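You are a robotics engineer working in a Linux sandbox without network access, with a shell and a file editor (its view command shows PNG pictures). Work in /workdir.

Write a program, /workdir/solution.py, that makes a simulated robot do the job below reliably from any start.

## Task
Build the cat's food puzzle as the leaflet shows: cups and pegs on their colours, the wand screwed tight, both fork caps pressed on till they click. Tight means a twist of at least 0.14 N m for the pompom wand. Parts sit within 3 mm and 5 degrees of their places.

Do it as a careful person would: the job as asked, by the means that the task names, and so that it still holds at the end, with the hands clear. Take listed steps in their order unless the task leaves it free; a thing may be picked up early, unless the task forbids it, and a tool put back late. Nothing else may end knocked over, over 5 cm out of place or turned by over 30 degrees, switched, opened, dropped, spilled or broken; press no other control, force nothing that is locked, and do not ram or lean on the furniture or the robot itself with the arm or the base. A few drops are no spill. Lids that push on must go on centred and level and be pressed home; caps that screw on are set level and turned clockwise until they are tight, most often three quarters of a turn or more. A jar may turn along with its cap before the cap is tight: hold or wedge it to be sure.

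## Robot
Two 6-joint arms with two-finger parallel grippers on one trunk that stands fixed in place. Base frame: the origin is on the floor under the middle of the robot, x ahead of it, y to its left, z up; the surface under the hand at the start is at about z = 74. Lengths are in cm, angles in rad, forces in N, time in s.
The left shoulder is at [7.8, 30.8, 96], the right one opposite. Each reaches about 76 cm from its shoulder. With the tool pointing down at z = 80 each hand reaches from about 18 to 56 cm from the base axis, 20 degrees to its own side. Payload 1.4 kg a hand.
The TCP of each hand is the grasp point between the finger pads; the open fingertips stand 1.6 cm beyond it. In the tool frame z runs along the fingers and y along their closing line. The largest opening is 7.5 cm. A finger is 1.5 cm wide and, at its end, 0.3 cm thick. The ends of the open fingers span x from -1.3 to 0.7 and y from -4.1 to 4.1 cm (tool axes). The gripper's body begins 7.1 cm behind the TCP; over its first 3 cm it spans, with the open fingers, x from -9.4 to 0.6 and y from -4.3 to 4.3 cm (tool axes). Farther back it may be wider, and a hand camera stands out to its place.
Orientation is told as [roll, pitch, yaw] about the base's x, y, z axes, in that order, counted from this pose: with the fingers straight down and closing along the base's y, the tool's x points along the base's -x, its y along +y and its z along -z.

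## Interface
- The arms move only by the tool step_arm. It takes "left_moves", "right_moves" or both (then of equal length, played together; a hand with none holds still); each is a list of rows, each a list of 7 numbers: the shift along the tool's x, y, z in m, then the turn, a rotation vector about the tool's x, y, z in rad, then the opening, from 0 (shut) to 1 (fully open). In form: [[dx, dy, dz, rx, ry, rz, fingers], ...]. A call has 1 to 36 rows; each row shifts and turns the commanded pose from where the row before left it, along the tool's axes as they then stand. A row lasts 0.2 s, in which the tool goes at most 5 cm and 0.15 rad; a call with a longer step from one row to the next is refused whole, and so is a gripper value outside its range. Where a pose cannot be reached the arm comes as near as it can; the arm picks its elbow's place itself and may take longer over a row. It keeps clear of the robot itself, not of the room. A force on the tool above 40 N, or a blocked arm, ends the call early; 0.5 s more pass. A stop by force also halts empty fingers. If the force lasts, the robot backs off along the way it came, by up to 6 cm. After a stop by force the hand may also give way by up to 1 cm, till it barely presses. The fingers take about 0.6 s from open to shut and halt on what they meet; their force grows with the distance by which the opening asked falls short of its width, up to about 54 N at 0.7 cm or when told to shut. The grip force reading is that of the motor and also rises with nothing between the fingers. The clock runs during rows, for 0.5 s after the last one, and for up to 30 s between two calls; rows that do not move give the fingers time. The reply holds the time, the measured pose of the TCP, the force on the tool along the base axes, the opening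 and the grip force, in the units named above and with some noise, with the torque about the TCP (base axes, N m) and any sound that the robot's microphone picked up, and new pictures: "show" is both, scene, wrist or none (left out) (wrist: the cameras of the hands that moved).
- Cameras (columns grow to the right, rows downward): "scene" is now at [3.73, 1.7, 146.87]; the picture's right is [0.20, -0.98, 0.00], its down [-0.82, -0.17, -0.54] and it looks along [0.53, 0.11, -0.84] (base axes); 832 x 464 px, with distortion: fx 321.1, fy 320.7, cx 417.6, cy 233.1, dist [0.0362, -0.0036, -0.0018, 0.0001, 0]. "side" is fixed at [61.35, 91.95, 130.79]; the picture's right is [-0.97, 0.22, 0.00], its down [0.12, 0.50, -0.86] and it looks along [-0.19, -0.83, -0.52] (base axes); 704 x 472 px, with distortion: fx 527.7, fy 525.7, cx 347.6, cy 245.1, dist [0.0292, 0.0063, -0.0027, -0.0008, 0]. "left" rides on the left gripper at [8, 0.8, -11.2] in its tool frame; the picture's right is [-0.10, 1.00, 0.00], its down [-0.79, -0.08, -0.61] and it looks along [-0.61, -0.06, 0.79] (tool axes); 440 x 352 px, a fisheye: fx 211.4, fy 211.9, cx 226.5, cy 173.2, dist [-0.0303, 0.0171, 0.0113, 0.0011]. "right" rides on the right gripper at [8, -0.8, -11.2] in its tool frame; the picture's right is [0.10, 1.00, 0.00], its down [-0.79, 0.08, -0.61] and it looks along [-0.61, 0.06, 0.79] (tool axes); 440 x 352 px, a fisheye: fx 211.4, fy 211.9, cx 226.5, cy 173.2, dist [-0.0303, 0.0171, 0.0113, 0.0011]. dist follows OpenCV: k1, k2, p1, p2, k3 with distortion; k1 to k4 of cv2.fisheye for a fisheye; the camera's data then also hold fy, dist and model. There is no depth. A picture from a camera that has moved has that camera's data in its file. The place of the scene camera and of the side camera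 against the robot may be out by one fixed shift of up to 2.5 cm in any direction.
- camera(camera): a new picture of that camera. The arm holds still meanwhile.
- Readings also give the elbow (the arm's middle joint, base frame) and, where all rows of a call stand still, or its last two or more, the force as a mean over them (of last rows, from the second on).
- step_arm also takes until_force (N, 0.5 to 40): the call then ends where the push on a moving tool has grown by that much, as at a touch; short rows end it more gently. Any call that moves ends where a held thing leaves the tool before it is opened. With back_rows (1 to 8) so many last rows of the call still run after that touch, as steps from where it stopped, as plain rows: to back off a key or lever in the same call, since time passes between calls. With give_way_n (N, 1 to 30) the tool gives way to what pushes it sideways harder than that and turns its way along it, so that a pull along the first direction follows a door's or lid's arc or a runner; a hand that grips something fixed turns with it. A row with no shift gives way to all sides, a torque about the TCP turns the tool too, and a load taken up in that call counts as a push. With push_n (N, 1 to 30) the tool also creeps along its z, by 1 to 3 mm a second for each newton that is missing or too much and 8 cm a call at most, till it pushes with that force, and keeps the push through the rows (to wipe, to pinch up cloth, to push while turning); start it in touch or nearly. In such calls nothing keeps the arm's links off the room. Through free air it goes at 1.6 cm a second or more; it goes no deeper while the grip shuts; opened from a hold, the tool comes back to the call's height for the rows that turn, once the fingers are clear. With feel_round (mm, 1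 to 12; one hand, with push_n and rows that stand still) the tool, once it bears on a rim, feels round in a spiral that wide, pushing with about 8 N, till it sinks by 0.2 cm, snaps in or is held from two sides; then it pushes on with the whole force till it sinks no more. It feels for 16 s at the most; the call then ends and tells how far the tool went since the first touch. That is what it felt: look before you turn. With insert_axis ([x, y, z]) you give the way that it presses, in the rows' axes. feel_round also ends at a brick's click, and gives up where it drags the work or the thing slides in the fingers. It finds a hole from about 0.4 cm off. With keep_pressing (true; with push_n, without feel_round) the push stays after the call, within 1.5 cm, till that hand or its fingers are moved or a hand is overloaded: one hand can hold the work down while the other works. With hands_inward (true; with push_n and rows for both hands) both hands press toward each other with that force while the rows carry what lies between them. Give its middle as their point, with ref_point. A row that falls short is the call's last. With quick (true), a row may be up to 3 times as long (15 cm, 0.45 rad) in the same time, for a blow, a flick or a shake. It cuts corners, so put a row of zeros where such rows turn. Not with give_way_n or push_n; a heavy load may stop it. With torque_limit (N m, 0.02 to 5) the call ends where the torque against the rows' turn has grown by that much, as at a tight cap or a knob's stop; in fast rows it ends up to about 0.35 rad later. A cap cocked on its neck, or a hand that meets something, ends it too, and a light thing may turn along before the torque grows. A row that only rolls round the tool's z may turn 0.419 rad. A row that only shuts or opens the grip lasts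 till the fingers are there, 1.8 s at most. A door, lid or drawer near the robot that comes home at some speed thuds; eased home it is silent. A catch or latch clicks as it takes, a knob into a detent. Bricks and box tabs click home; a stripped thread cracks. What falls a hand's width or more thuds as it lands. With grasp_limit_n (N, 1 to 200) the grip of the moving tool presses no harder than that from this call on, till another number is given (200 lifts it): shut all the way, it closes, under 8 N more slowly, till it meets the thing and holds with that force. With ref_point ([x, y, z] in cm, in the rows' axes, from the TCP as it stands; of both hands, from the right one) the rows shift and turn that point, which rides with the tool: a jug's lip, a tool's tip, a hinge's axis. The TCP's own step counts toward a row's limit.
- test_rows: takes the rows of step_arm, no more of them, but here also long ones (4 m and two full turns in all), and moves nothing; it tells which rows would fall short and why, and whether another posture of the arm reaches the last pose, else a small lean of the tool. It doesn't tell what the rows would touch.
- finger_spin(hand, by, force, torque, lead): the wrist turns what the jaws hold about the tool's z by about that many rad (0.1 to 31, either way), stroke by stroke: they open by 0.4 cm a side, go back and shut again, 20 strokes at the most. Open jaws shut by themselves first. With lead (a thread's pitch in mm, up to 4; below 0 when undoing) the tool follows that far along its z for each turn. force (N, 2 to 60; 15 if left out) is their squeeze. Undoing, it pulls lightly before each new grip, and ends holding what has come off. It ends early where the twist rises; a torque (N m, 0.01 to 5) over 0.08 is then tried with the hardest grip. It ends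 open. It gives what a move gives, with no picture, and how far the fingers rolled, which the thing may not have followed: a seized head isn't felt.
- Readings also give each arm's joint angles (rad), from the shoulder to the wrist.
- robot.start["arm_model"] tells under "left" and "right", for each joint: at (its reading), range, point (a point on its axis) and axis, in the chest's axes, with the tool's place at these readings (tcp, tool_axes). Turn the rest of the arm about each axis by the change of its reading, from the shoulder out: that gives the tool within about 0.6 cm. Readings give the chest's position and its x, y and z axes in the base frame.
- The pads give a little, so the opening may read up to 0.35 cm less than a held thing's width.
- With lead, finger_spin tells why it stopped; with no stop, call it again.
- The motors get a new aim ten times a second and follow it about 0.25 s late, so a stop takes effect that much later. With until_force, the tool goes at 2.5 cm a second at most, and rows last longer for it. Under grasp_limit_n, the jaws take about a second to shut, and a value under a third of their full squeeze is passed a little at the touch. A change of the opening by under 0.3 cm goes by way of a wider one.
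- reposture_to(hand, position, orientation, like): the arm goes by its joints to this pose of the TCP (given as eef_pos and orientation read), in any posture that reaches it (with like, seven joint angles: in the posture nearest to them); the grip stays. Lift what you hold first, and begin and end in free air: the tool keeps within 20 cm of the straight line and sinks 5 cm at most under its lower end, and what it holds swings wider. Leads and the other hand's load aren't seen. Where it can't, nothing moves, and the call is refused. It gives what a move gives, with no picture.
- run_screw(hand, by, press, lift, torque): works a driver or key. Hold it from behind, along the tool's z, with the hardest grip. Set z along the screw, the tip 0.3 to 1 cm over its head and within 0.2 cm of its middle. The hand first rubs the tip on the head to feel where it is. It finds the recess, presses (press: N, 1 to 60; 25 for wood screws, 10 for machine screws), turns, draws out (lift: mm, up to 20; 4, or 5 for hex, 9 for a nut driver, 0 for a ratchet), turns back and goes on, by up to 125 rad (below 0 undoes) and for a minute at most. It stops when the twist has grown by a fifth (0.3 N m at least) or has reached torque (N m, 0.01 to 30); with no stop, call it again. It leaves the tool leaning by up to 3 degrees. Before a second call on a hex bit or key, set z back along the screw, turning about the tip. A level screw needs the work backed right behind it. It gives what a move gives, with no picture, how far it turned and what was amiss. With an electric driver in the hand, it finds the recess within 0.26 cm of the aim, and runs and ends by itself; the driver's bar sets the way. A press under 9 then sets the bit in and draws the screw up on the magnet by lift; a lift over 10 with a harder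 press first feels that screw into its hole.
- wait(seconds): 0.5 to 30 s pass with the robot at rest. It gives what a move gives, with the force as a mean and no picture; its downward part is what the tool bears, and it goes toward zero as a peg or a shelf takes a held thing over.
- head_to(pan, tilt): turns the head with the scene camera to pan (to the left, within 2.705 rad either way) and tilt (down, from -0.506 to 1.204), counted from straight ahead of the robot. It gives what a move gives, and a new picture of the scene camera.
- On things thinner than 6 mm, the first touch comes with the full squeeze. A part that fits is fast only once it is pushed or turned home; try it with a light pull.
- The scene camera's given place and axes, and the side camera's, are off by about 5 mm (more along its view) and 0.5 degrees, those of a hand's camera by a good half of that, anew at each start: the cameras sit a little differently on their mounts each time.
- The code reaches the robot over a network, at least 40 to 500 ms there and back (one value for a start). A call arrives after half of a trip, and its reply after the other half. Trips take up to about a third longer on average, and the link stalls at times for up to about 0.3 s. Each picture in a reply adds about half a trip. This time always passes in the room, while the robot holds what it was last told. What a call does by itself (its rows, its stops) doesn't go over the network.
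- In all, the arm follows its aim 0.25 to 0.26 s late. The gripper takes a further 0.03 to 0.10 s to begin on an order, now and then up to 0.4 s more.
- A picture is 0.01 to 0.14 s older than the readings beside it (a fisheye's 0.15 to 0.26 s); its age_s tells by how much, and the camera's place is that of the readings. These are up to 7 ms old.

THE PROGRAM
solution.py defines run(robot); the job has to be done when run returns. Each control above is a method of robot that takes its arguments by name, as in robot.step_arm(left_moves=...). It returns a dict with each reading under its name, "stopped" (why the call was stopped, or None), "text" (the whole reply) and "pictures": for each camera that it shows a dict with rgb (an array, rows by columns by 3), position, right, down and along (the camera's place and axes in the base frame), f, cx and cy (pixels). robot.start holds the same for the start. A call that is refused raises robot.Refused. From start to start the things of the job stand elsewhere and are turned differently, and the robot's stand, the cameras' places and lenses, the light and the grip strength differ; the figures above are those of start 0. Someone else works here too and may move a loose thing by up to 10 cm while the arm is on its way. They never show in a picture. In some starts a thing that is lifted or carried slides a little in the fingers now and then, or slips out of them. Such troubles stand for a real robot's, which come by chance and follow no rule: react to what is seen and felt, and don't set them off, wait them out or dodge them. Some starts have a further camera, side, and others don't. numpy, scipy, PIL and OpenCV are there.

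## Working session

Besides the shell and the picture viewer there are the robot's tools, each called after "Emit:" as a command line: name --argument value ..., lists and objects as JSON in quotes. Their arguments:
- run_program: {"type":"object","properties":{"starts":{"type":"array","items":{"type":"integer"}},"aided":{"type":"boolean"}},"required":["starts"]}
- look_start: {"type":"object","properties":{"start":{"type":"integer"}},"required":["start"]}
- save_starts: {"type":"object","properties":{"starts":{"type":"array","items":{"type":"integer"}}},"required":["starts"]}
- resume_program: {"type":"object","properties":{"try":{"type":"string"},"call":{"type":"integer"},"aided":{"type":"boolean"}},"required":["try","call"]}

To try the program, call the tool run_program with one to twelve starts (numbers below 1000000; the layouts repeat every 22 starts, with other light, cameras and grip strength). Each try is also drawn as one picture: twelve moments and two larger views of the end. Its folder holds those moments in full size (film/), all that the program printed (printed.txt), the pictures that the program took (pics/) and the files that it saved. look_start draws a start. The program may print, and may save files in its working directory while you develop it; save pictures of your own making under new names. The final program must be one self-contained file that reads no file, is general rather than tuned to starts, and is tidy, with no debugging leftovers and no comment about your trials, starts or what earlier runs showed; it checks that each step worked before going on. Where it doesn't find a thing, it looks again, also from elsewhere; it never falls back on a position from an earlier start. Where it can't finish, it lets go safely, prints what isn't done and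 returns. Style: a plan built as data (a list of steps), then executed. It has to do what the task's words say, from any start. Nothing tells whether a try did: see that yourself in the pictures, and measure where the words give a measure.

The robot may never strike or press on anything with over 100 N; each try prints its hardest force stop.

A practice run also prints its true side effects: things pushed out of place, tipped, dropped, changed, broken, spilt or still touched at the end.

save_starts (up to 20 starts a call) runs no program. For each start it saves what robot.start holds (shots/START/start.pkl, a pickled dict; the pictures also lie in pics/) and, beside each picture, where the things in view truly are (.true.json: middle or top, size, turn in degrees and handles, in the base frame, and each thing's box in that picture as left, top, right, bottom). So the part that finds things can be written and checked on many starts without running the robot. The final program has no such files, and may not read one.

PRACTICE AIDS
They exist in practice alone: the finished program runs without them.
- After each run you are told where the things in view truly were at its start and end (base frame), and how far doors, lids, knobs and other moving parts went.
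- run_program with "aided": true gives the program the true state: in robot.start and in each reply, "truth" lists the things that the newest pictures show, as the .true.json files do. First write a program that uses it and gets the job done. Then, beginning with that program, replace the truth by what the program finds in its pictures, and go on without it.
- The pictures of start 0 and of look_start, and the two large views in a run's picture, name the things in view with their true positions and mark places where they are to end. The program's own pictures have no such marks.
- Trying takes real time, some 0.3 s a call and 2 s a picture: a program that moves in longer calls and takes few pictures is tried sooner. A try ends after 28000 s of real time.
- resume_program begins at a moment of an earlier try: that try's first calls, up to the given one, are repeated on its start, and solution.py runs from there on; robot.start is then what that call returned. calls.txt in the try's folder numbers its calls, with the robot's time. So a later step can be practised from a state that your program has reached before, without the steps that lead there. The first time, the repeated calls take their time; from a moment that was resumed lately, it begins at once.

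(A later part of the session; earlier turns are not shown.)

```bash
cd /workdir && cat src/g_arm.py src/h_cell.py
```

```text
# ----------------------------------------------------------------------------- arms

JOINT_PLAY = np.array([0.12, 0.05, 0.05, 0.06, 0.08, 0.08]) * DEG
STIFFNESS = np.array([200, 300, 200, 20, 15, 15]) * 100.0
SQUEEZE = {"cup": 28, "lid": 30, "drum": 35, "wand": 42}
FULL_SQUEEZE = 200


class Trouble(Exception):
    """A move did not go as it should."""


class Changed(Trouble):
    """Things are not as they were when the move was planned, but it is known how they are."""


def line_of(A, B, shift, turn):
    """Poses from A, which is left out, to B, in steps no longer than these."""
    twist = between(A, B)
    n = max(1, math.ceil(norm(twist[3:]) / shift), math.ceil(norm(twist[:3]) / turn))
    return [nudged(A, twist * (i + 1) / n) for i in range(n)]


def gripped(tool, T, across):
    """The pose that a part takes as the fingers shut on it: its direction across comes into their line, its middle between them."""
    tcp, closing, d = tool[:3, 3], tool[:3, 1], T[:3, :3] @ across
    pivot = tcp - d * ((tcp - T[:3, 3]) @ d)
    return shifted(turned(T, aligning(d, closing), pivot), closing * ((tcp - pivot) @ closing))


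class Arm:
    """One arm with its gripper and camera. Its methods take and give true poses; aim and told are in the robot's own terms.

    held is the part in the fingers, grip its pose in the tool's frame and across its direction from pad to pad; watched tells
    that the other hand's camera is on it. The arm is adrift while its aim is known only roughly."""

    def __init__(self, robot, world, side):
        self.robot, self.world, self.side = robot, world, side
        self.heard, self.bias, self.trail, self.adrift, self.partner = "", np.zeros(6), np.zeros(6), False, None
        self.note(robot.start)
        self.aim, self.opening = self.told, self.width
        self.held, self.grip, self.across, self.watched = None, None, None, False
        self.camera = pose(rot(rotvec((inv(self.told) @ View(self.picture).given)[:3, :3])), LENS + (0, 0.8 * SIDE[side], 0))
        self.parking = pose(tool_axes(45 * DEG * SIDE[side]), (22, 50 * SIDE[side], 99))

    def note(self, reply):
        self.reply, self.picture = reply, (reply.get("pictures") or {}).get(self.side)
        self.told = pose(Rotation.from_euler("xyz", reply[self.side + "_orientation"]).as_matrix() @ DOWN, reply[self.side + "_eef_pos"])
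        self.q = np.delete(reply[self.side + "_joint angles"], 2)
        self.width = reply[self.side + "_grip_width"]
        self.force = np.array(reply.get(self.side + "_mean force", reply[self.side + "_force"]))
        self.torque = np.array(reply[self.side + "_wrist_torque"])
        self.heard += str(reply.get("heard") or "")

    def mount(self, x=None):
        return nudged(self.camera, self.world.errors(self.side, x)[10:])

    def tool(self, x=None):
        """Where the tool is, by the readings."""
        return forward(self.side, sagged(self.q, self.world.errors(self.side, x)))[0] @ inv(forward(self.side, self.q)[0]) @ self.told

    def where(self):
        """Where the tool is, by the readings and the last picture."""
        return nudged(self.tool(), self.bias)

    def load(self):
        return self.where() @ self.grip

    def target(self):
        """Where the tool is told to be."""
        return forward(self.side, sagged(joints(self.side, self.aim)[0], self.world.errors(self.side)))[0]

    def lag(self):
        return (self.target() - self.tool())[:3, 3]

    def order(self, T):
        q = true = joints(self.side, T)[0]
        for _ in range(3):
            q = q + true - sagged(q, self.world.errors(self.side))
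        return forward(self.side, np.clip(q, JOINT_RANGE[:, 0] + (0, 0, FOREARM_BEND, 0, 0, 0), JOINT_RANGE[:, 1]))[0]

    def room(self, T):
        return room(self.side, T, self.world.errors(self.side)[:6])

    def rows(self, aims):
        steps, fingers = [inv(a) @ b for a, b in zip(aims, aims[1:])], float(np.clip(self.opening / OPEN, 0, 1))
        return [[*(step[:3, 3] / 100).tolist(), *rotvec(step[:3, :3]).tolist(), fingers] for step in steps]

    def allowed(self, way):
        """Whether the robot itself finds a way clear."""
        aims = [self.aim] + [self.order(T) for T in way[::-1][::1 + len(way) // 36][::-1]]
        return "fall short" not in self.robot.test_rows(**{self.side + "_moves": self.rows(aims)})["text"]

    def move(self, *poses, opening=None, still=0, pace=3.5, look=False, **options):
        """Goes through the poses in straight lines, pace cm a row, then stands still. Returns whether it was stopped."""
        self.opening = self.opening if opening is None else opening
        start, aims = self.target(), [self.aim]
        for end in poses:
            for T in line_of(start, end, pace, pace / 30):
                aims += line_of(aims[-1], self.order(T), 4.8, 0.14)
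            start = end
        aims += [aims[-1]] * (still + 2 * look)
        rows, stopped = self.rows(aims), False
        for i in range(0, len(rows), 36):
            last = i + 36 >= len(rows)
            self.note(self.robot.step_arm(**{self.side + "_moves": rows[i:i + 36]}, show="wrist" if look and last else "none", **options))
            self.aim = aims[-1] if last else aims[i + 36]
            stopped = bool(self.reply["stopped"]) or "out of reach" in self.reply["text"]
            if stopped:
                self.aim, self.adrift = self.told, True
                break
        if self.held is not None and "left the tool" in self.reply["text"]:
            self.note(self.robot.step_arm(**{self.side + "_moves": self.rows([self.aim] * 6)}))
        if self.held is not None and self.opening == 0 and self.width < 0.25:
            part, self.held = self.held, None
            self.world.lose(part, self.tool() @ self.grip, fell=True)
            raise Trouble(f"the {part.kind} slipped out of the fingers")
        return stopped

    def settle(self, T, within=0.07):
        """Brings the tool, or the part that it holds, to a pose by the readings: soft joints stop a little short of their aim.

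        Returns how far off it ends."""
        frame = np.eye(4) if self.held is None else self.grip
        for _ in range(5):
            miss = between(self.where() @ frame, T)
            if norm(miss[3:5]) < within and abs(miss[5]) < 0.15 and norm(miss[:3]) < 1.0 * DEG:
                break
            aim = nudged(self.target() @ frame, miss * (1.0 if norm(miss[3:]) > 0.5 else 0.85))
            if norm((aim - T)[:3, 3]) > 1.2 + self.adrift or self.move(aim @ inv(frame), pace=0.8):
                break
        self.trail = between(self.where(), self.target())
        return norm((self.where() @ frame - T)[:3, 3])

    def aim_to_push(self, T, force, point):
        """The aim that makes the tool push with a force at a point while it is held at the pose T: the joints give like springs."""
        q = joints(self.side, T)[0]
        torques = slopes(lambda q: forward(self.side, q)[0], q).T @ np.r_[np.cross(point - T[:3, 3], force), force]
        return nudged(forward(self.side, q + torques / STIFFNESS)[0], self.trail)

    def bear(self, *stages, **options):
        """Leads the held part through stages, each a pose of it, the force that it is to push with there and the point that pushes."""
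        aims = [self.aim_to_push(T @ inv(self.grip), force, point) for T, force, point in stages]
        if self.move(*aims, **{"pace": 0.45, **options}):
            raise Trouble(f"the hand with the {self.held.kind} was stopped")

    def ease(self):
        """Takes the strain off the arm, without moving the tool."""
        self.move(nudged(self.tool(), 0.15 * between(self.tool(), self.target())), pace=1.0)

    def resync(self):
        """In free air, sets the robot's aim anew."""
        self.aim = self.told
        if clearance(self.balls(self.target()), self.obstacles()) < 0.7:
            return
        try:
            self.note(self.robot.reposture_to(hand=self.side, position=self.aim[:3, 3].tolist(), like=list(self.reply[self.side + "_joint angles"]),
                                              orientation=Rotation.from_matrix(self.aim[:3, :3] @ DOWN).as_euler("xyz").tolist()))
            self.adrift = False
        except self.robot.Refused:
            pass

    def body(self):
        return whole_arm(self.side, self.where(), self.width)

    def show_load(self):
        if self.held is not None:
            self.held.put(self.load())

    def look(self, base=None, search=False):
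        """The hand camera's picture at this place, with its pose fitted to the board and the holder, and the tool's pose by it.

        A base that is named must show where it is thought to be, or near by."""
        if self.picture is None:
            self.move(look=True)
        world, view, self.picture = self.world, View(self.picture), None
        J = slopes(lambda q: forward(self.side, q)[0] @ self.camera, self.q) * JOINT_PLAY
        bent = 1 + max(0.0, norm(self.force) - 3)
        wobble = J @ J.T + np.diag([5e-4 * bent] * 3 + [0.03 * bent] * 3) ** 2
        ahead = apply(self.tool(), (-3, 0, 4))
        anchors = sorted(world.bases, key=lambda t: (t is not base, t.shape.distance(apply(inv(t.T), ahead))))
        self.bias, view.hands, findings = np.zeros(6), gripper(self.tool(), self.width) + self.partner.body(), []
        self.show_load()
        self.partner.show_load()
        for play, slack in ((1, 0.02), (6, 0.15), (6, 0.8), (6, 2.5))[:2 if base is None else 4]:
            findings.append(world.weigh(view, lambda x: self.tool(x) @ self.mount(x), wobble * play**2, anchors, search or play > 1, slack))
            if findings[-1].share > 0.6 or findings[0].shown < 25:
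                break
        best = max(enumerate(findings), key=lambda entry: entry[1].share - 0.06 * entry[0])[1]
        if not world.adopt(view, best) and base is not None and best.shown >= 25:
            raise Trouble(f"the {base.kind} is not where it was")
        view.good, view.tool = best.good, view.T @ inv(self.mount())
        self.bias, view.hands = between(self.tool(), view.tool), gripper(view.tool, self.width) + self.partner.body()
        self.show_load()
        return view

    def both_views(self, base, search=False):
        """The hand's own picture, and the other hand's if that one watches."""
        if not self.watched:
            return [self.look(base, search)]
        side_view = self.partner.look(base, search)
        base = base or self.world.board
        local = inv(base.T) @ side_view.T
        own = self.look(search=search)
        side_view.T, side_view.hands = base.T @ local, gripper(side_view.tool, self.partner.width) + self.body()
        return [own, side_view]

    def look_at_fingers(self):
        """Learns from the open fingers how the camera sits on the hand."""
        view, tool = View(self.picture), self.tool()
        view.hands = gripper(tool, self.width, vague=False)
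        world, wobble = self.world, np.diag([2e-4] * 3 + [0.01] * 3) ** 2
        world.adopt(view, world.weigh(view, lambda x: tool @ self.mount(x), wobble, view.hands[:2], True))

    def look_at_load(self, views, may_slide=True):
        """Measures how the held part sits in the fingers. It may have slid between the pads."""
        part, tool, things, found = self.held, views[0].tool, self.world.things(), []
        R, tcp, rolls = tool[:3, :3], tool[:3, 3], part.kind == "wand"
        expected = tool @ self.grip if rolls else gripped(tool, tool @ self.grip, self.across)
        for slid, shift, turn in ((False, 0.08 * len(views), 0.03), (True, 0.5, 0.2))[:1 + may_slide]:
            part.T, firm = expected, turn / 2 if rolls else 0.006
            spread = block_diag(R * (firm, turn, firm), R * (shift, 0.04, shift))
            twist = spread @ seek([outline(view, part, things) for view in views], tcp, spread, 1500 if slid else 200)[0]
            part.T = shifted(turned(part.T, twist[:3], tcp), twist[3:])
            spread = pivoted(spread, part.T[:3, 3] - tcp)
            if part.kind == "drum":
                spread = np.c_[spread, np.r_[0.1 * part.T[:3, 0], 0, 0, 0]]
            fit(views, part, things, spread, (3, 2.5, 2))
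            good, shown = support(views, part, things)
            found.append((good - 0.3 * shown - slid * (4 + 0.12 * shown / len(views) ** 2), part.T))
        part.T = max(found, key=lambda entry: entry[0])[1]
        self.grip = inv(tool) @ part.T

    def balls(self, T, loaded=True, spread=0.0):
        balls = [placed(hand_balls(self.side, round(max(self.opening, self.width + spread), 1)), T), arm_balls(self.side, T)]
        if loaded and self.held is not None:
            corners = self.held.shape.corners[::1 + len(self.held.shape.corners) // 50]
            balls.append(np.c_[apply(T @ self.grip, corners), np.full(len(corners), 0.3)])
        return np.vstack(balls)

    def obstacles(self):
        return self.world.obstacles(without=[self.held])

    def way_up(self, T, level):
        """Poses from T up to a level: straight up while the arm can, then from the shoulder."""
        way = [T]
        while T[2, 3] < level - 0.1 and len(way) < 30:
            above = raised(T, min(2.0, level - T[2, 3]))
            T = above if self.room(above) > min(0.2, self.room(T)) else forward(self.side, joints(self.side, T)[0] - (0, 0.035, 0, 0, 0, 0))[0]
            way.append(T)
        return way

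    def rise(self, h, **options):
        """Goes up by h; the other arm makes room if it is in the way. Returns whether it was stopped."""
        level, options = self.target()[2, 3] + h, {"pace": 1.0, **options}
        stopped = self.move(*self.way_up(self.target(), level)[1:], **options)
        if stopped and "other arm" in self.reply["text"]:
            self.partner.park()
            stopped = self.move(*self.way_up(self.target(), level)[1:], **options)
        return stopped

    def gap_to(self, body, way):
        return min(clearance(self.balls(T), body, 4.0, 0) for T in way)

    def ways_to(self, T, body):
        """Ways up, across and down to a pose that are clear of all things and of the other arm's body, low and roomy ones first."""
        start, things, cramped = self.target(), self.obstacles(), []
        allowance = max(0.0, 1.0 - self.gap_to(body, [start, T]))
        for swing, level in itertools.product((0, 0.35) if body else (0,), min(start[2, 3], T[2, 3]) + np.arange(0, 31, 3)):
            up, down = self.way_up(start, level), self.way_up(T, level)
            a, b = joints(self.side, up[-1])[0], joints(self.side, down[-1])[0]
            a_out, b_out = (np.r_[min(q[0], max(a[0], b[0]) - swing), q[1:]] if swing else q for q in (a, b))
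            across = [forward(self.side, q)[0] for p, r in ((a, a_out), (a_out, b_out), (b_out, b))
                      for q in np.linspace(p, r, 1 + int(abs(r - p).max() / 0.035))[1:]] or [down[-1]]
            way = up[1:] + across[1::2][:-1] + down[::-1]
            gap = min(clearance(self.balls(P), things) for P in across)
            if body and gap > 0.5:
                gap = min(gap, self.gap_to(body, way) + allowance + 1.3)
            if gap > 2.2:
                yield way
            elif gap > 0.5:
                cramped.append((gap, way))
        yield from (way for _, way in sorted(cramped, key=lambda entry: -entry[0]))

    def travel(self, T, **options):
        """Goes to a pose. If the other arm is in the way, it makes room, unless it holds something."""
        if self.adrift or norm(self.lag()) > 1.2:
            self.resync()
        stays = self.partner.held is not None or T is self.parking
        for way in itertools.islice(self.ways_to(T, self.partner.body() if stays else []), 4):
            if not stays and self.gap_to(self.partner.body(), way + [raised(T, -5)]) < 2:
                self.partner.park()
            if self.gap_to(self.partner.body() + [TRUNK], way) > 2.5 or self.allowed(way):
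                self.bias, things = np.zeros(6), self.obstacles()
                near = list(itertools.takewhile(lambda P: clearance(self.balls(P, False), things) < 0.8, [self.target()] + way[:-1]))
                if near and self.move(*way[:len(near)], pace=1.5) or self.move(*way[len(near):], **options):
                    raise Trouble("the arm was stopped on its way")
                return self.show_load()
        raise Trouble("there is no clear way for the arm")

    def park(self, first=True):
        """Takes an empty hand out of the way. If the other is in its way, that one goes first."""
        self.partner.watched = False
        if self.held is None and norm((self.tool() - self.parking)[:3, 3]) > 6:
            try:
                self.travel(self.parking)
            except Trouble:
                if not first:
                    raise
                self.partner.park(False)
                self.travel(self.parking)

    def viewpoints(self, points, along, body=()):
        """Poses from which the camera sees the points past all things and the other arm's body, best along a direction, with their costs."""
        middle, here = np.mean(points, 0), self.target()
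        poses = at(*middle) @ watching_poses()
        if self.opening == WATCHING and in_sight(apply(inv(here), [middle]))[0]:
            poses = np.r_[[here], poses]
        poses = poses[self.room(poses) > 1.2]
        hand, things = hand_balls(self.side, WATCHING), self.obstacles() + list(body)
        poses = poses[least_gaps(np.r_[hand[::40], hand[-12::2]], poses, things, TABLE + 3) > 1.5]
        eyes, screens = (poses @ (*LENS, 1))[:, :3], self.world.things(without=[self.partner.held]) + list(body)
        hidden = np.mean([cast(p, unit(eyes - p), screens, 0.2)[0] < np.linalg.norm(eyes - p, axis=1) for p in points], 0)
        stays = np.linalg.norm(poses - here, axis=(1, 2)) < 1e-6
        costs = np.linalg.norm(eyes - middle, axis=1) + 30 * (1 - abs(unit(eyes - middle) @ along)) + 25 * hidden - 5 * stays
        costs += 4 * np.exp(-self.room(poses) / 3)
        for i in np.argsort(costs):
            if hidden[i] < 0.7 and clearance(np.r_[placed(hand, poses[i]), arm_balls(self.side, poses[i])], things) > 1.5:
                yield costs[i], poses[i]

    def ask_to_watch(self, *poses):
        """Has the other hand watch the held part at some poses from the side: the hand's own camera can't tell near from far."""
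        witness, corners = self.partner, self.held.shape.corners
        points = apply(poses[0], corners[np.random.default_rng(0).permutation(len(corners))[:10]])
        tools = [raised(T @ inv(self.grip), lift) for T in poses for lift in (-1, 5)]
        body, self.watched = [t for T in tools for t in whole_arm(self.side, T, self.width + LET_GO)], False
        for _, place in itertools.islice(witness.viewpoints(points, unit(tools[0][:3, 1] * (1, 1, 0)), body), 3):
            with contextlib.suppress(Trouble):
                if norm(between(witness.target(), place)) > 0.01:
                    witness.travel(place, opening=WATCHING, look=True)
                self.watched = self.gap_to(witness.body(), tools) > 2 or self.allowed([P for T in tools for P in line_of(self.target(), T, 4, 0.12)[-1:]])
                if self.watched:
                    return
        witness.park()


# ----------------------------------------------------------------------------- looking round

KIT = ([("wand", "fork")] + [("fork", "fork")] * 2 + [("fence", "teal")] * 3 + [("tall peg", "orange")] * 3 + [("drum", "purple")]
       + [("cup", colour) for colour in CUP_WELLS] + [("lid", "white")] * 3 + [("cap", "black")] * 2 + [("short peg", "green")] * 2)
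HEAD_POSES = [(0.15, 0.95), (0.5, 0.85), (-0.25, 0.85)]
SURE = 0.5


def still_there(world, views, part):
    """Whether pictures show a part in its place. One of wood hardly shows against the board."""
    if support(views, part, world.things())[1] < 15:
        return True
    score, T = best_pose(views, part, world.things(), [part.T], np.diag([0.03] * 3 + [0.12] * 3), 300)
    return score > (0.15 if part.colour == "fork" else 0.3)


class Cell:
    """The robot with its two arms and what it knows of the table."""

    def __init__(self, robot):
        self.robot, self.world = robot, World()
        self.arms = {side: Arm(robot, self.world, side) for side in SIDE}
        self.arms["left"].partner, self.arms["right"].partner = self.arms["right"], self.arms["left"]
        self.shunned = []
        for kind, colour in KIT:
            part = Thing(kind, SHAPES[kind], colour)
            if kind in HOLDER_PLACES:
                part.carrier, part.local = self.world.holder, HOLDER_PLACES[kind][sum(p.kind == kind for p in self.world.parts)]
            self.world.parts.append(part)

    def loaded_arm(self):
        return next((arm for arm in self.arms.values() if arm.held is not None), None)

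    def park(self):
        for arm in sorted(self.arms.values(), key=lambda arm: abs(arm.tool()[1, 3])):
            arm.park()

    def anchor(self, view, base):
        """Fits a head picture's pose to the board and the holder. Returns whether this one shows where it is thought to be."""
        world, wobble = self.world, np.diag([1e-3] * 3 + [0.05] * 3) ** 2
        return world.adopt(view, world.weigh(view, lambda x: nudged(view.given, world.errors("head", x)), wobble,
                                             sorted(world.bases, key=lambda t: t is not base), True))

    def head_view(self, pan, tilt):
        """A head picture with its pose. A base that doesn't show in its place is looked for anew."""
        world, view = self.world, View(self.robot.head_to(pan=pan, tilt=tilt)["pictures"]["scene"])
        view.hands = [t for arm in self.arms.values() for t in arm.body()]
        for base in (world.board, world.holder):
            if base.T is None or not self.anchor(view, base):
                score, T = find_base(view, base, world.parts)
                if score > 0.3:
                    world.loosen(base, 1.5, 0.05, T)
                    self.anchor(view, base)
        return view

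    def survey(self):
        """Finds everything on the table, and learns the errors of arms and cameras."""
        world = self.world
        for arm in self.arms.values():
            arm.move(*arm.way_up(arm.target(), 98)[1:], opening=OPEN, still=1)
        self.park()
        for pan, tilt in HEAD_POSES:
            view = self.head_view(pan, tilt)
            if len(world.bases) == 2:
                break
        else:
            raise Trouble("the board or the holder is not to be seen")
        world.leaflet.T = find_leaflet(view, world.leaflet, world.things())[1]
        for arm in self.arms.values():
            self.calibrate(arm)
        view = self.head_view(*HEAD_POSES[0])
        world.leaflet.T = find_leaflet(view, world.leaflet, world.things())[1]
        self.find_missing(view, KINDS)

    def calibrate(self, arm):
        """Looks at the board from several postures, high above everything."""
        s, base, middle = SIDE[arm.side], arm_base(arm.side), self.world.board.middle
        ahead = math.atan2(*(middle - base)[1::-1])
        own = np.array([36, 38 * s, 0])
        for tilt, yaw, back in ((20, ahead - 0.7 * s, 14), (0, ahead, 14), (40, ahead, 9), (20, ahead + 0.7 * s, 14),
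                                (15, math.atan2(*(middle - own)[1::-1]), norm((middle - own)[:2]))):
            T = pose(tool_axes(yaw, tilt * DEG), (middle[0] - back * math.cos(yaw), middle[1] - back * math.sin(yaw), 94))
            for _ in range(30):
                if arm.room(T) < 2:
                    T = shifted(T, unit(((30, 30 * s, 0) - T[:3, 3]) * (1, 1, 0)))
            arm.travel(T, look=True)
            arm.look_at_fingers()
            arm.look(self.world.board, search=True)
        arm.park()

    def close_view(self, point, base=None, along=UP):
        """A picture of a place from near by, best along a direction, taken by a free hand; nothing if none can see it."""
        options = [(*option, arm) for arm in self.arms.values() if arm.held is None
                   for option in itertools.islice(arm.viewpoints([np.asarray(point, float)], along, arm.partner.body() if arm.partner.held else ()), 1)]
        if options:
            _, T, arm = min(options, key=lambda entry: entry[0])
            arm.partner.park()
            arm.travel(T, opening=WATCHING, look=True)
            return arm.look(base, search=True)

    def find_missing(self, view, wanted):
        """Looks for the parts whose place isn't known: in a head picture, then from near by, and for the wanted kinds all over the table."""
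        world, unsure = self.world, []
        for part in [p for p in world.parts if p.T is None]:
            score, T = (0.0, None) if part in world.last_seen else find_standing(view, part, world.things())
            part.put(T if score > 0.2 else None)
            if score < SURE:
                unsure.append(part)
        for part in unsure:
            if part.T is not None:
                world.lose(part, part.T)
            if part.kind in wanted or part in world.last_seen and world.last_seen[part].vague:
                self.search(part, view, part.kind in wanted)

    def search(self, part, view, everywhere):
        """Examines what looks like a lost part: in a head picture, round its last place, and then all over the table."""
        world, tried, best = self.world, [], (0.3, None)
        last = world.last_seen[part].middle if part in world.last_seen else None
        spots = [np.array([x, y]) for x in (28, 46, 64) for y in (-44, -24, -4, 16, 36, 56) if everywhere]
        spots.sort(key=lambda p: norm(p - ((50, 0) if last is None else last[:2])))
        views = (self.close_view((*spot[:2], TABLE + 2)) for spot in ([] if last is None else [last]) + spots)
        for view in itertools.chain([view], filter(None, views)):
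            for strength, point in sightings(view, part, world.things(), last)[:2]:
                if strength > 0.07 and best[0] < SURE and all(norm(point - p) > 3.5 for p in tried):
                    tried.append(point)
                    best = max(best, self.examine(part, point), key=lambda entry: entry[0])
            if best[0] >= SURE or len(tried) > 7:
                break
        part.put(best[1])
        if part in world.last_seen:
            ghost = world.last_seen[part]
            ghost.vague = False
            if ghost.fitted and part.T is not None:
                home = world.board.T @ ghost.fitted.local
                if norm(part.middle - apply(home, part.shape.middle)) < 0.4 and (part.kind == "drum" or upright(part.T)):
                    part.put(home, world.board)
                    part.fitted = ghost.fitted

    def examine(self, part, point):
        """Looks at a place from above and from the side for a part in any pose. Returns the best score and pose."""
        views, points, along = [], [], UP
        for within in (6.0, 4.0):
            view = self.close_view(point, along=along)
            seen = [] if view is None else sightings(view, part, self.world.things(), point, within + part.shape.radius / 2)
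            if not seen or seen[0][0] < 0.04:
                break
            point, along = seen[0][1], unit(np.cross(UP, point - view.eye))
            views.append(view)
            points.append(point)
        score, T = find_fallen(views, points, part, self.world.things()) if views else (0.0, None)
        if score > 0.3 and part.kind in MOUTHS:
            aside = T[:3, 0 if abs(T[2, 2]) > 0.7 else 2]
            more = (self.close_view(apply(T, part.shape.middle), along=unit(s * aside + 0.6 * UP)) for s in (1, -1))
            T = find_mouth(itertools.chain(views, filter(None, more)), part, T, self.world.things())
        return score, T

    def review(self, wanted=()):
        """Parks the arms and looks whether the loose parts are still in their places."""
        world = self.world
        self.park()
        view = self.head_view(*HEAD_POSES[0])
        for part in world.parts:
            if part.T is not None and part.carrier is None and all(part is not arm.held for arm in self.arms.values()):
                if len(outline(view, part, world.things()).points) > 12:
                    if best_pose([view], part, world.things(), [part.T], level_freedom(0.5, 0.03), 200)[0] < 0.2:
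                        world.lose(part, part.T)
        self.find_missing(view, wanted)

    def inspect(self):
        """Looks at the board from all round. A part that doesn't show in its place is examined, and looked for if it has left it."""
        world, board = self.world, self.world.board
        corners = [(-9, -6), (-8, 5), (9, 6), (10, -5)]
        views = [self.close_view(apply(board.T, (u, v, BOARD_TOP + 3)), board, unit(board.T[:3, :3] @ (u, 2 * v, 16))) for u, v in corners]
        for part in [p for p in world.parts if p.fitted and p.kind in FEET]:
            near = sorted(filter(None, views), key=lambda view: -len(outline(view, part, world.things()).points))[:2]
            if not still_there(world, near, part):
                closer = [self.close_view(part.middle, board, along) for along in (UP, board.T[:3, 0], board.T[:3, 1])]
                if not still_there(world, list(filter(None, closer)), part):
                    world.lose(part, part.T)
```

```bash
cd /workdir && cat src/d_world.py src/e_find.py; cat dev/traces.py
```

```text
# ----------------------------------------------------------------------------- what is known


def sagged(q, errors):
    """True joint angles from read ones: each joint has an offset, and four of them give under the arm's weight."""
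    forearm = q[1] + q[2] - math.pi / 2
    hand = math.cos(forearm + q[3]) * math.sin(q[4])
    load = [0, math.sin(q[1]) + 0.8 * math.cos(forearm) + 0.3 * hand, math.cos(forearm) + 0.4 * hand, hand,
            math.sin(forearm + q[3]) * math.cos(q[4]), 0]
    return q + errors[:6] + load * np.r_[0, errors[6:10], 0]


def slopes(function, x):
    """The twists of a pose for a unit change of each of its arguments."""
    here = function(x)
    return np.array([between(here, function(x + 1e-4 * e)) for e in np.eye(len(x))]).T / 1e-4


def level_freedom(shift, turn, lift=0.001):
    return np.diag([0, 0, turn, shift, shift, lift])[:, 2:]


@dataclass
class Finding:
    """An estimate, with the camera's pose, and how many points of an outline bear it out, of those that should show."""
    good: int
    shown: int
    x: np.ndarray
    cov: np.ndarray
    camera: np.ndarray

    @property
    def share(self):
        return self.good / max(self.shown, 1)


class World:
    """The things on the table, and one joint estimate of the errors of arms and cameras and of the places of board and holder."""

    SLOTS = {"left": slice(0, 16), "right": slice(16, 32), "head": slice(32, 38), "board": slice(38, 41), "holder": slice(41, 44)}

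    def __init__(self):
        arm = [0.04] * 6 + [0.015] * 4 + [0.004] * 3 + [0.25] * 3
        self.x = np.zeros(44)
        self.cov = np.diag(np.r_[arm, arm, [0.01] * 3, [1.5] * 3, [0.1, 3, 3] * 2] ** 2)
        self.board, self.holder = Thing("board", SHAPES["board"], "wood"), Thing("holder", SHAPES["holder"], "dark")
        self.leaflet = Thing("leaflet", SHAPES["leaflet"], "paper")
        self.parts, self.last_seen = [], {}

    @property
    def bases(self):
        return [t for t in (self.board, self.holder) if t.T is not None]

    def things(self, without=()):
        return [t for t in (self.board, self.holder, self.leaflet, *self.parts) if t.T is not None and t not in without]

    def obstacles(self, without=()):
        """What a hand must keep clear of. A lost part may still be where it was last, until it has been looked for."""
        return self.things(without) + [ghost for part, ghost in self.last_seen.items() if part.T is None and ghost.vague] + [TRUNK]

    def arrange(self):
        for base in self.bases:
            yaw, x, y = self.x[self.SLOTS[base.kind]]
            base.T = at(x, y, TABLE, yaw)
        for part in self.parts:
            if part.carrier is not None and part.carrier.T is not None:
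                part.T = part.carrier.T @ part.local

    def loosen(self, base, shift, turn, T=None):
        """Allows for the board or the holder having moved by about so much, or to about T."""
        slot = self.SLOTS[base.kind]
        self.cov[slot, slot] += np.diag([turn, shift, shift]) ** 2
        if T is not None:
            self.x[slot], base.T = (heading(T), T[0, 3], T[1, 3]), T
            self.arrange()

    def lose(self, part, T, fell=False):
        """Notes that a part is no longer at the pose T, and has to be looked for."""
        self.last_seen[part], part.fitted = Thing(part.kind, part.shape, part.colour, T, not fell, fitted=part.fitted), None
        part.put(None)

    def errors(self, source, x=None):
        return (self.x if x is None else x)[self.SLOTS[source]]

    def weigh(self, view, camera, wobble, anchors, search=False, slack=0.0):
        """What the edges of the anchors in a picture would make of the estimate. The first anchor may have moved by slack.

        camera gives the picture's pose from the estimate, and wobble is the covariance of what a single picture adds to it."""
        x0, n, things = self.x.copy(), len(self.x), self.things()
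        cov = block_diag(self.cov, wobble)
        if slack:
            cov[(self.SLOTS[anchors[0].kind],) * 2] += np.diag([slack / 16, slack, slack]) ** 2
        moves_camera = np.c_[slopes(camera, x0), np.eye(6)]

        def place(z):
            self.x = x0 + z[:n]
            self.arrange()
            view.T = nudged(camera(self.x), z[n:])
            return z

        def moves(thing):
            """The twist of a thing against the camera, about the camera, for a change of each unknown."""
            twists = -moves_camera
            if thing.kind in self.SLOTS:
                twists[2:5, self.SLOTS[thing.kind]] += np.eye(3)
                twists[3:, self.SLOTS[thing.kind].start] += np.cross(UP, view.eye - thing.T[:3, 3])
            return twists

        z = place(np.zeros(n + 6))
        if search:
            line = outline(view, anchors[0], things)
            M = moves(line.thing)
            spread = np.linalg.cholesky(M @ cov @ M.T)
            z = place(cov @ M.T @ np.linalg.solve(spread.T, seek([line], view.eye, spread)[0]))
        prior = H = np.linalg.inv(cov)
        for reach in (5, 3, 2):
            lines = [match(outline(view, t, things), reach) for t in anchors]
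            for _ in range(3):
                H, g = prior.copy(), prior @ z
                for line in lines:
                    if line.found.sum() > 8:
                        J, w = levers(line, view.eye) @ moves(line.thing), trust(line, reach)
                        H += J.T @ (J * w[:, None])
                        g += J.T @ (w * line.misses())
                z = place(z - np.linalg.solve(H, g))
        finding = Finding(int(lines[0].agreeing().sum()), len(lines[0].points), self.x, np.linalg.inv(H)[:n, :n], view.T)
        place(np.zeros(n + 6))
        return finding

    def adopt(self, view, finding):
        """Takes over a finding if its picture bears it out; returns whether it does."""
        if finding.share > 0.35:
            self.x, self.cov, view.T = finding.x, finding.cov, finding.camera
            self.arrange()
        return finding.share > 0.35


# ----------------------------------------------------------------------------- finding things

ROUND = ("wand", "short peg", "tall peg", "cup", "lid")
CELL = 0.3
AREA = np.stack(np.meshgrid(np.arange(17, 86, CELL), np.arange(-64, 76, CELL), indexing="ij"), -1)
LEVELS = TABLE + np.array([0, HOLDER_TOP, BOARD_TOP])


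def upright(T):
    return T[2, 2] > 0.95


def standing(kind, x, y, yaw=0.0):
    return at(x, y, TABLE - SHAPES[kind].corners[:, 2].min(), yaw)


def blobs(view, colour, radius, height, things):
    """Points at a height over the table where a patch of this colour and about this radius shows that the things don't explain.

    Each comes with its strength, the strongest first."""
    points = np.dstack([AREA, np.full(AREA.shape[:2], TABLE + height)])
    pixels = view.project(points)
    tones = view.sample(pixels, view.tones, cv2.INTER_LINEAR)
    shown = (view.shows(pixels) & ((points - view.eye) @ view.T[:3, 2] > 0))[::2, ::2]
    things, hit, due = things + view.hands, np.full(shown.shape, -1), np.zeros(shown.shape + (3,))
    _, hit[shown], due[shown] = cast(view.eye, unit(points[::2, ::2][shown] - view.eye), things, 0.6)
    bare = shown & (hit < 0) & (abs(AREA[::2, ::2] - (50, 8)) < (26, 52)).all(-1)
    if not bare.any():
        return []
    light, wanted = np.median((tones[::2, ::2] - tone(due))[bare], 0), tone(np.array(COLOURS[colour])) - tone(due)
    blind = ~shown | (np.linalg.norm(wanted, axis=-1) < 0.15) | np.array([t.vague or t.kind == "leaflet" for t in things] + [False])[hit]
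    blind = cv2.dilate(np.uint8(blind), np.ones((3, 3)))
    due, wanted, blind = (cv2.resize(a, tones.shape[1::-1], interpolation=cv2.INTER_NEAREST) for a in (tone(due), wanted, blind))
    seen = tones - light - due
    along = np.sum(seen * unit(wanted), -1)
    like = np.clip(along / (np.linalg.norm(wanted, axis=-1) + 1e-6), 0, 1) * np.clip(along / (np.linalg.norm(seen, axis=-1) + 0.02), 0, 1) ** 6
    like = np.float32(like * (blind == 0))
    stands_out = cv2.GaussianBlur(like, (0, 0), 0.6 * radius / CELL) - cv2.GaussianBlur(like, (0, 0), 1.3 * radius / CELL)
    peaks = (stands_out == cv2.dilate(stands_out, np.ones((9, 9)))) & (stands_out > 0.02)
    return sorted(zip(stands_out[peaks], points[peaks]), key=lambda entry: -entry[0])


def mark_of(part):
    """What a part is spotted by: a colour, the radius of its patch, and the patch's middle on the part."""
    if part.kind == "wand":
        return "pink", 1.4, part.shape.solids[-1].middle
    return part.colour, min(2.6, 0.7 * part.shape.radius), part.shape.middle


def sightings(view, part, things, near=None, within=np.inf):
    """Points on the table, the board or the holder where a part may be, with their strengths. Those near a given point come first."""
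    things, found = [t for t in things if t is not part], []
    for strength, point in blobs(view, *mark_of(part)[:2], 1.2, things)[:25]:
        ray = unit(point - view.eye)
        ground = view.eye + ray * cast(view.eye, ray[None], [t for t in things if t.kind in World.SLOTS])[0][0]
        point = view.on_level(view.project(point), ground[2] + 1.2)
        off = 0.0 if near is None else norm((point - near)[:2])
        if off < within and np.hypot(point[0] - 6, abs(point[1]) - 30) < 84:
            found.append((strength / (1 + off / 25), point))
    return sorted(found, key=lambda entry: -entry[0])


def pivoted(spread, lever):
    """Twists of a pose that turn it about the point which lies by lever behind its origin."""
    return np.r_[spread[:3], spread[3:] + np.cross(spread[:3].T, lever).T]


def best_pose(views, thing, things, guesses, spread, tries=60, keep=3, pivot=np.zeros(3), doubt=3):
    """Tries out guesses of a thing's pose, each within its spread, and fits the likeliest. Returns the best score and pose."""
    probe, rough, fitted = Thing(thing.kind, thing.shape, thing.colour), [], [(0.0, None)]
    things = [t for t in things if t is not thing]
    for guess in guesses:
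        probe.T, about = guess, apply(guess, pivot)
        weights, score = seek([outline(view, probe, things) for view in views], about, spread, tries, 3)
        twist = spread @ weights
        rough.append((score, shifted(turned(guess, twist[:3], about), twist[3:])))
    for _, probe.T in sorted(rough, key=lambda entry: -entry[0])[:keep]:
        fit(views, probe, things, pivoted(spread, -probe.T[:3, :3] @ pivot), (3, 2))
        fitted.append((shown_well(views, probe, things, doubt), probe.T))
    return max(fitted, key=lambda entry: entry[0])


def find_standing(view, part, things, near=None, within=14.0):
    """Looks for a part that stands on the table. Returns the best score and pose."""
    found, height = [(0.0, None)], apply(standing(part.kind, 0, 0), mark_of(part)[2])[2]
    seen = sightings(view, part, things, near, np.inf if near is None else within)
    for point in [point for strength, point in seen if strength > 0.04 and point[2] < TABLE + 1.5][:12 if part.kind in ROUND else 6]:
        place = view.on_level(view.project(point), height)[:2]
        guesses = [standing(part.kind, *place, k * math.pi / 8) for k in range(1 if part.kind in ROUND else 8)]
        found.append(best_pose([view], part, things, guesses, level_freedom(0.22 * part.shape.radius, 0.15), keep=4))
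        if found[-1][0] > 0.65:
            break
    return max(found, key=lambda entry: entry[0])


def tumbles(kind):
    """Ways in which a part may have come to lie."""
    if kind in ROUND:
        leans = [ry(a * DEG) for a in range(0, 181, 30)]
    else:
        ups = [up for up in itertools.product((-1, 0, 1), repeat=3) if up[:2] > (0, 0)]
        leans = [np.eye(3), DOWN] + [rot(aligning(np.array(up), UP)) for up in ups]
    return [rz(yaw * DEG) @ R for R in leans for yaw in range(0, 360 if abs(R[2, 2]) < 0.99 else 1 if kind in ROUND else 180, 30)]


def come_to_rest(part, T, things):
    """A measured pose, made level and set on the ground if it nearly is so, or if nothing is there to prop the part up."""
    if part.kind == "drum":
        T = max((T @ pose(rx(k * 60 * DEG)) for k in range(6)), key=lambda spun: spun[2, 2])
    points = apply(T, np.concatenate([solid.points for solid in part.shape.solids]))
    alone = all(t is part or t.shape.distance(apply(inv(t.T), points)).min() > 0.7 for t in things)
    axis = T[:3, abs(T[2, :3]).argmax()] * np.sign(T[2, abs(T[2, :3]).argmax()])
    if angle(axis, UP) < (28 if alone and (part.kind != "lid" or T[2, 2] > 0.8) else 7) * DEG:
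        T = turned(T, aligning(axis, UP), apply(T, part.shape.middle))
    above = apply(T, part.shape.corners)[:, 2].min() - LEVELS[:1 if alone else 3]
    return raised(T, -above[abs(above).argmin()]) if alone or abs(above).min() < 0.4 or above[0] < 0 else T


def ground_under(point, things):
    """The level of the table, or of the board or the holder, under a point."""
    return TABLE + 50 - cast(np.r_[point[:2], TABLE + 50], -UP[None], [t for t in things if t.kind in World.SLOTS])[0][0]


def find_fallen(views, points, part, things):
    """Looks for a part in any pose, in two pictures that show it at these points. Returns the best score and pose.

    Poses in which it lies flat on the ground are likelier than others, and those deep in the board or the holder can't be."""
    def on_ground(T, floating):
        depth = ground_under(apply(T, part.shape.middle), things) - apply(T, part.shape.corners)[:, 2].min()
        return raised(T, max(0.0, depth) if floating else depth)

    across = [np.eye(3) - np.outer(ray, ray) for ray in (unit(point - view.eye) for view, point in zip(views, points))]
    middle = np.linalg.solve(sum(across) + 0.02 * np.eye(3), sum(A @ view.eye for A, view in zip(across, views)) + 0.02 * points[0])
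    mark, size, found = mark_of(part)[2], 0.15 + 0.1 * part.shape.radius, [(0.0, None)]
    things = [t for t in things if t is not part and norm(t.middle - middle) < t.shape.radius + 14]
    loose = [on_ground(pose(R, middle - R @ mark), True) for R in tumbles(part.kind)]
    shifts = np.r_[[(0, 0)], circle(2.5, 6) if part.kind == "fork" else np.zeros((0, 2))]
    flat = [on_ground(pose(R, np.r_[points[0][:2] + shift, 0] - R @ mark), False) for R in tumbles(part.kind) for shift in shifts
            if abs(R[2]).max() > 0.99]
    for guesses, spread, bonus in ((flat, level_freedom(1.5 * size, 0.15, 0.12), 0.05), (loose, np.diag([0.14] * 3 + [size] * 3), 0.0)):
        score, T = best_pose(views, part, things, guesses, spread, 150, 12, mark, 15)
        if T is not None:
            flips = [T @ turned(np.eye(4), math.pi * axis, part.shape.middle) for axis in np.r_[np.zeros((1, 3)), np.eye(3)[:2]]]
            score, T = max((score, T), best_pose(views, part, things, flips, spread / 2, 600, 3, mark, 15), key=lambda entry: entry[0])
            middle = apply(T, part.shape.middle)
            found.append((score + bonus - 0.3 * np.clip(ground_under(middle, things) - middle[2], 0, 1), T))
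    score, T = max(found, key=lambda entry: entry[0])
    return score, None if T is None else come_to_rest(part, T, things)


HOLLOW = 0.15
MOUTHS = {"cap": np.array([(x, y, 0) for x in np.linspace(-0.5, 0.5, 9) for y in np.linspace(-1.6, 1.6, 9)]),
          "cup": np.array([(*p, 3.0) for r in (0.4, 0.9, 1.3, 1.6, 1.8) for p in circle(r, 16)])}


def hollowness(view, part, T, things):
    """How unevenly a picture is shaded where a part at this pose has its mouth; not a number if that side doesn't show."""
    local = MOUTHS[part.kind]
    points = apply(T, local)
    pixels, sight = view.project(points), points - view.eye
    hindrances = [t for t in things if t is not part] + view.hands
    shown = view.shows(pixels) & (cast(view.eye, unit(sight), hindrances, 0.25)[0] > np.linalg.norm(sight, axis=1) - 0.3)
    if shown.mean() < 0.8 or unit(sight.mean(0)) @ unit(apply(T, part.shape.middle) - points.mean(0)) < 0.38:
        return np.nan
    shade, slope = view.sample(pixels[shown], view.tones, cv2.INTER_LINEAR)[:, 2], np.c_[local[shown, :2], np.ones(shown.sum())]
    return 1.3 * np.std(shade - slope @ np.linalg.lstsq(slope, shade, rcond=None)[0])


def find_mouth(views, part, T, things):
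    """Turns the pose of a hollow part over so that its mouth is on the side where a picture shows it, or else on one that none shows."""
    overturns = [turned(np.eye(4), np.array([0, a * DEG, 0]), part.shape.middle) for a in range(0, 360, 90 if part.kind == "cap" else 180)]
    marks = np.full(len(overturns), np.nan)
    for view in views:
        score, seen = best_pose([view], part, things, [T], np.diag([0.03] * 3 + [0.2] * 3), 300)
        if score > 0.4:
            marks = np.fmax(marks, [hollowness(view, part, seen @ M, things) for M in overturns])
        if np.any(marks > HOLLOW):
            break
    poses = T @ np.array(overturns)
    return poses[np.where(np.isnan(marks), HOLLOW - 0.01 + 0.01 * poses[:, 2, 2], marks).argmax()]


def find_base(view, base, parts):
    """Looks for the board or the holder, with the larger parts that stand on it. Returns the best score and pose."""
    solids = base.shape.solids + [Solid(apply(p.local, p.shape.solids[0].corners), p.colour) for p in parts
                                  if p.carrier is base and p.kind in ("fence", "fork", "drum", "cup")]
    probe, found, view = Thing(base.kind, Shape(solids, base.shape.patches), base.colour), [(0.0, None)], copy.copy(view)
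    places, view.hands = [point[:2] for _, point in blobs(view, base.colour, 9, 2, []) if abs(point[1]) < 60], []
    for place in places[:6]:
        guesses = [at(*place, TABLE, yaw) for yaw in np.arange(0, 2 * math.pi, 12 * DEG)]
        spread = np.c_[level_freedom(2, 0.07)[:, :3], np.r_[0, 0, 0, 1.5 * unit(guesses[0][:3, 3] - view.eye)]]
        score, T = best_pose([view], probe, [], guesses, spread, 150)
        if T is not None:
            guesses = [at(T[0, 3], T[1, 3], TABLE, heading(T) + k * math.pi / 2) for k in range(4)]
            found += [(score, T), best_pose([view], probe, [], guesses, spread * [1, 2, 2, 1], 2000)]
        if max(score for score, _ in found) > 0.65:
            break
    score, T = max(found, key=lambda entry: entry[0])
    return score, None if T is None else at(T[0, 3], T[1, 3], TABLE, heading(T))


def find_leaflet(view, leaflet, things):
    guesses = [at(x, y, TABLE) for x in range(58, 86, 6) for y in range(-24, 41, 8)]
    return best_pose([view], leaflet, things, guesses, level_freedom(3, 0.1), 150)


def _nc(cell,*a): dump(cell,'st'); ST['c0']=time.process_time()
trace('next_carry',_nc,lambda r,cell,*a:'none' if r[2] is None else '%s %s at %s %s %s -> %s (%.0fs cpu; total cpu %.0f wall %.0f)'%(r[1].colour,r[1].kind,ps(r[1].T),r[2].side,gname(r[2].grasp)+' HANDED'*r[2].handed,sname(r[2].seat),time.process_time()-ST['c0'],time.process_time()-ST['cpu'],time.time()-ST['wall']))
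trace('carry_out',lambda c,s:'======== '+s.name)
trace('bring_board_near',lambda c:dump(c,'st'))
trace('best_drag',None,lambda r,w,j:'stay' if r is None else '%s %s'%(r[0],tw(between(r[2][0],r[2][-1]))))
trace('drag_board',None,lambda r,c,s,p,way:'miss '+tw(between(way[-1],c.world.board.T)))
MAXT=14
def _rec(c,t,*a):
    ST['tr']=ST.get('tr',0)+1
    if ST['tr']>MAXT: raise TimeoutError('too many troubles')
    return '!!!! %s: %s'%(type(t).__name__,t)
trace('recover',_rec)
_print=print
def print(*a,**k):
    if a and a[0]=='trouble:': say('print',*a)
    else: _print(*a,**k)
trace('find_base',None,lambda r,v,b,p:'%s %.2f %s'%(b.kind,r[0],ps(r[1])))
trace('find_standing',None,lambda r,v,p,*a,**k:'%s %s %.2f %s'%(p.colour,p.kind,r[0],ps(r[1])))
def _fm(r,c,v,w): overlay([v],c.world.things(),None,'head',0,2); return '\n'+layout(c.world)
trace('find_missing',None,_fm,Cell)
trace('search',lambda c,p,v,e:p.kind,lambda r,c,p,v,e:ps(p.T),Cell)
trace('examine',lambda c,p,pt:str(pt),lambda r,*a:'%.2f %s'%(r[0],ps(r[1])),Cell)
def _ff0(vs,pts,p,th): keep(vs,'ff'); pickle.dump((pts,ST['cell'].world.parts.index(p)),open('lk/%04d.ff'%ST['n'],'wb')); ST['c1']=time.process_time()
def _ff(r,vs,pts,p,th): overlay(vs,[Thing(p.kind,p.shape,p.colour,r[1])],pts[-1],'fallen_'+p.kind); return 'cpu %.0f'%(time.process_time()-ST['c1'])
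trace('find_fallen',_ff0,_ff)
trace('hand_over',lambda w,g,s:g.side,lambda r,w,g,s:status(g.partner,'handed'))
trace('best_meeting',None,lambda r,w,p,s,h,se:None if len(h)>1 else '%.1f %s'%(r[0],r[2] and ps(r[2].T)+gname(r[2].grasp)))
trace('shed',lambda *a:'')
trace('inspect',lambda c:'',None,Cell)
def _look(v,a,base=None,search=False): return '%s good %d bias %s'%(a.side[0],v.good,tw(a.bias))
trace('look',None,_look,Arm)
def keep(vs,tag):
    dump(ST['cell'],'lk'); import copy; out=[]
    for v in vs:
        v=copy.copy(v); v.image=v.tones=None; v.hands=[(h.T,[i for i,s in enumerate(ROBOT) if s is h.shape][0]) for h in v.hands]; out.append(v.__dict__)
    pickle.dump(out,open('lk/%04d.views'%ST['n'],'wb'))
def _lal(r,a,vs,**k): overlay(vs,[a.held]+a.world.bases,a.held.middle,'load_'+a.held.kind,70); return '%s moved %s'%(' '.join('%.0f/%d'%support([v],a.held,a.world.things()) for v in vs),tw(between(vs[0].tool@ST['grip'],vs[0].tool@a.grip)))
trace('look_at_load',lambda a,vs,**k:(ST.update(grip=a.grip),keep(vs,'load'))[0],_lal,Arm)
def _sp0(w,v,p): ST['was']=p.T; keep([v],'spot')
def _sp(r,w,v,p): overlay([v],[p],p.middle,'spot_'+p.kind); return '%.2f moved %s'%(shown_well([v],p,w.things()),tw(between(ST['was'],p.T)))
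trace('spot',_sp0,_sp)
def _aw(r,a,pts,*x):
    if not a.watched: return 'NONE'
    s=pts[:3,3]-apply(a.partner.where(),LENS); return 'far %.0f along %.2f cpu %.1f'%(norm(s),abs(unit(s)@a.where()[:3,1]),time.process_time()-ST['c1'])
trace('ask_to_watch',lambda *a:ST.update(c1=time.process_time()),_aw,Arm)
trace('pick',lambda c,p,l:p.kind,lambda r,c,p,l:status(c.arms[l.side],'picked'))
trace('reach_in',None,lambda r,a,T,h:'miss %s'%tw(between(T,a.where())))
trace('hover',None,lambda r,a,*x:_rel(a))
def _rel(a):
    s,t=ST.get('seat',(None,None))
    if s is None or a.held is None: return ''
    m=between(s.T@t,a.load()); R=s.T[:3,:3]; return tw(np.r_[R.T@m[:3],R.T@m[3:]])
def _seat(a,s,t,*x):
    ST['seat']=(s,t); T=s.T@t@inv(a.grip); v=s.T[:3,:3].T@(T@a.camera)[:3,2]
    return 'tilt %.0f view %.2f %.2f room %.1f gap %.1f'%(math.acos(-T[2,2])/DEG,v[0],v[1],a.room(T),clearance(a.balls(T,False),a.obstacles()))
trace('bear',None,lambda r,a,*x,**k:status(a,'bear '+_rel(a)),Arm)
trace('hook_in',lambda a,s,t,h:'pull %s'%h.pull[:2])
for _n in('sink_straight','rub_in','feel_in'): trace(_n,None,lambda r,a,*x:'%s F%.0f'%(_rel(a),a.force[2]))
trace('sits_home',None,lambda r,a,*x:'%s %s'%(r,_rel(a)))
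trace('find_mouth',None,lambda r,*a:ps(r))
def _st(r,w,vs,p): keep(vs,'left'); overlay(vs,[p],p.middle,'left_'+p.kind); s,T=best_pose(vs,p,w.things(),[p.T],np.diag([.04,.04,.04,.2,.2,.2]),300); return '%s %.2f off %s'%(r,s,'' if T is None else tw(between(p.T,T)))
trace('still_there',None,_st)
trace('tighten',lambda a,f,i:'idle %.2f'%i,lambda r,*a:r)
for _n in('press_in','clip_on','set_down'): trace(_n,lambda *a,**k:(ST.update(fresh=True),_seat(*a))[1])
for _n in('screw_on','let_go'): trace(_n,lambda *a,**k:'')
def _mv(r,a,*p,**k):
    if k.get('pace') in(0.27,0.5): status(a,'dn '+_rel(a))
    elif VERBOSE or 'torque_limit' in k or k.get('opening')==0 or k.get('still')==3 and 'grasp_limit_n' in k: status(a,'mv')
VERBOSE=False
trace('move',None,_mv,Arm)
_run=run
def run(robot):
    robot=Spy(robot); made=[]
    if BLOB:
        cell=restore(robot,base64.b64decode(BLOB)); G_['Cell'].__new__=lambda *a:cell; Cell.__init__=lambda *a:None; Cell.survey=lambda s:None
        if any(p.fitted for p in cell.world.parts): G_['bring_board_near']=lambda c:None
    init=Cell.__init__
    def spy_init(s,r): init(s,r); made.append(s); ST['cell']=s
    Cell.__init__=spy_init
    if ONLY: 
        co=carry_out; G_['carry_out']=lambda c,s:co(c,s) if s.name in ONLY else None
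    try: _run(robot)
    except Exception: say(traceback.format_exc()); print(traceback.format_exc()[-130:])
    say('END cpu %.0f wall %.0f\n'%(time.process_time()-ST['cpu'],time.time()-ST['wall'])+layout(made[0].world)); dump(made[0],'st')
```

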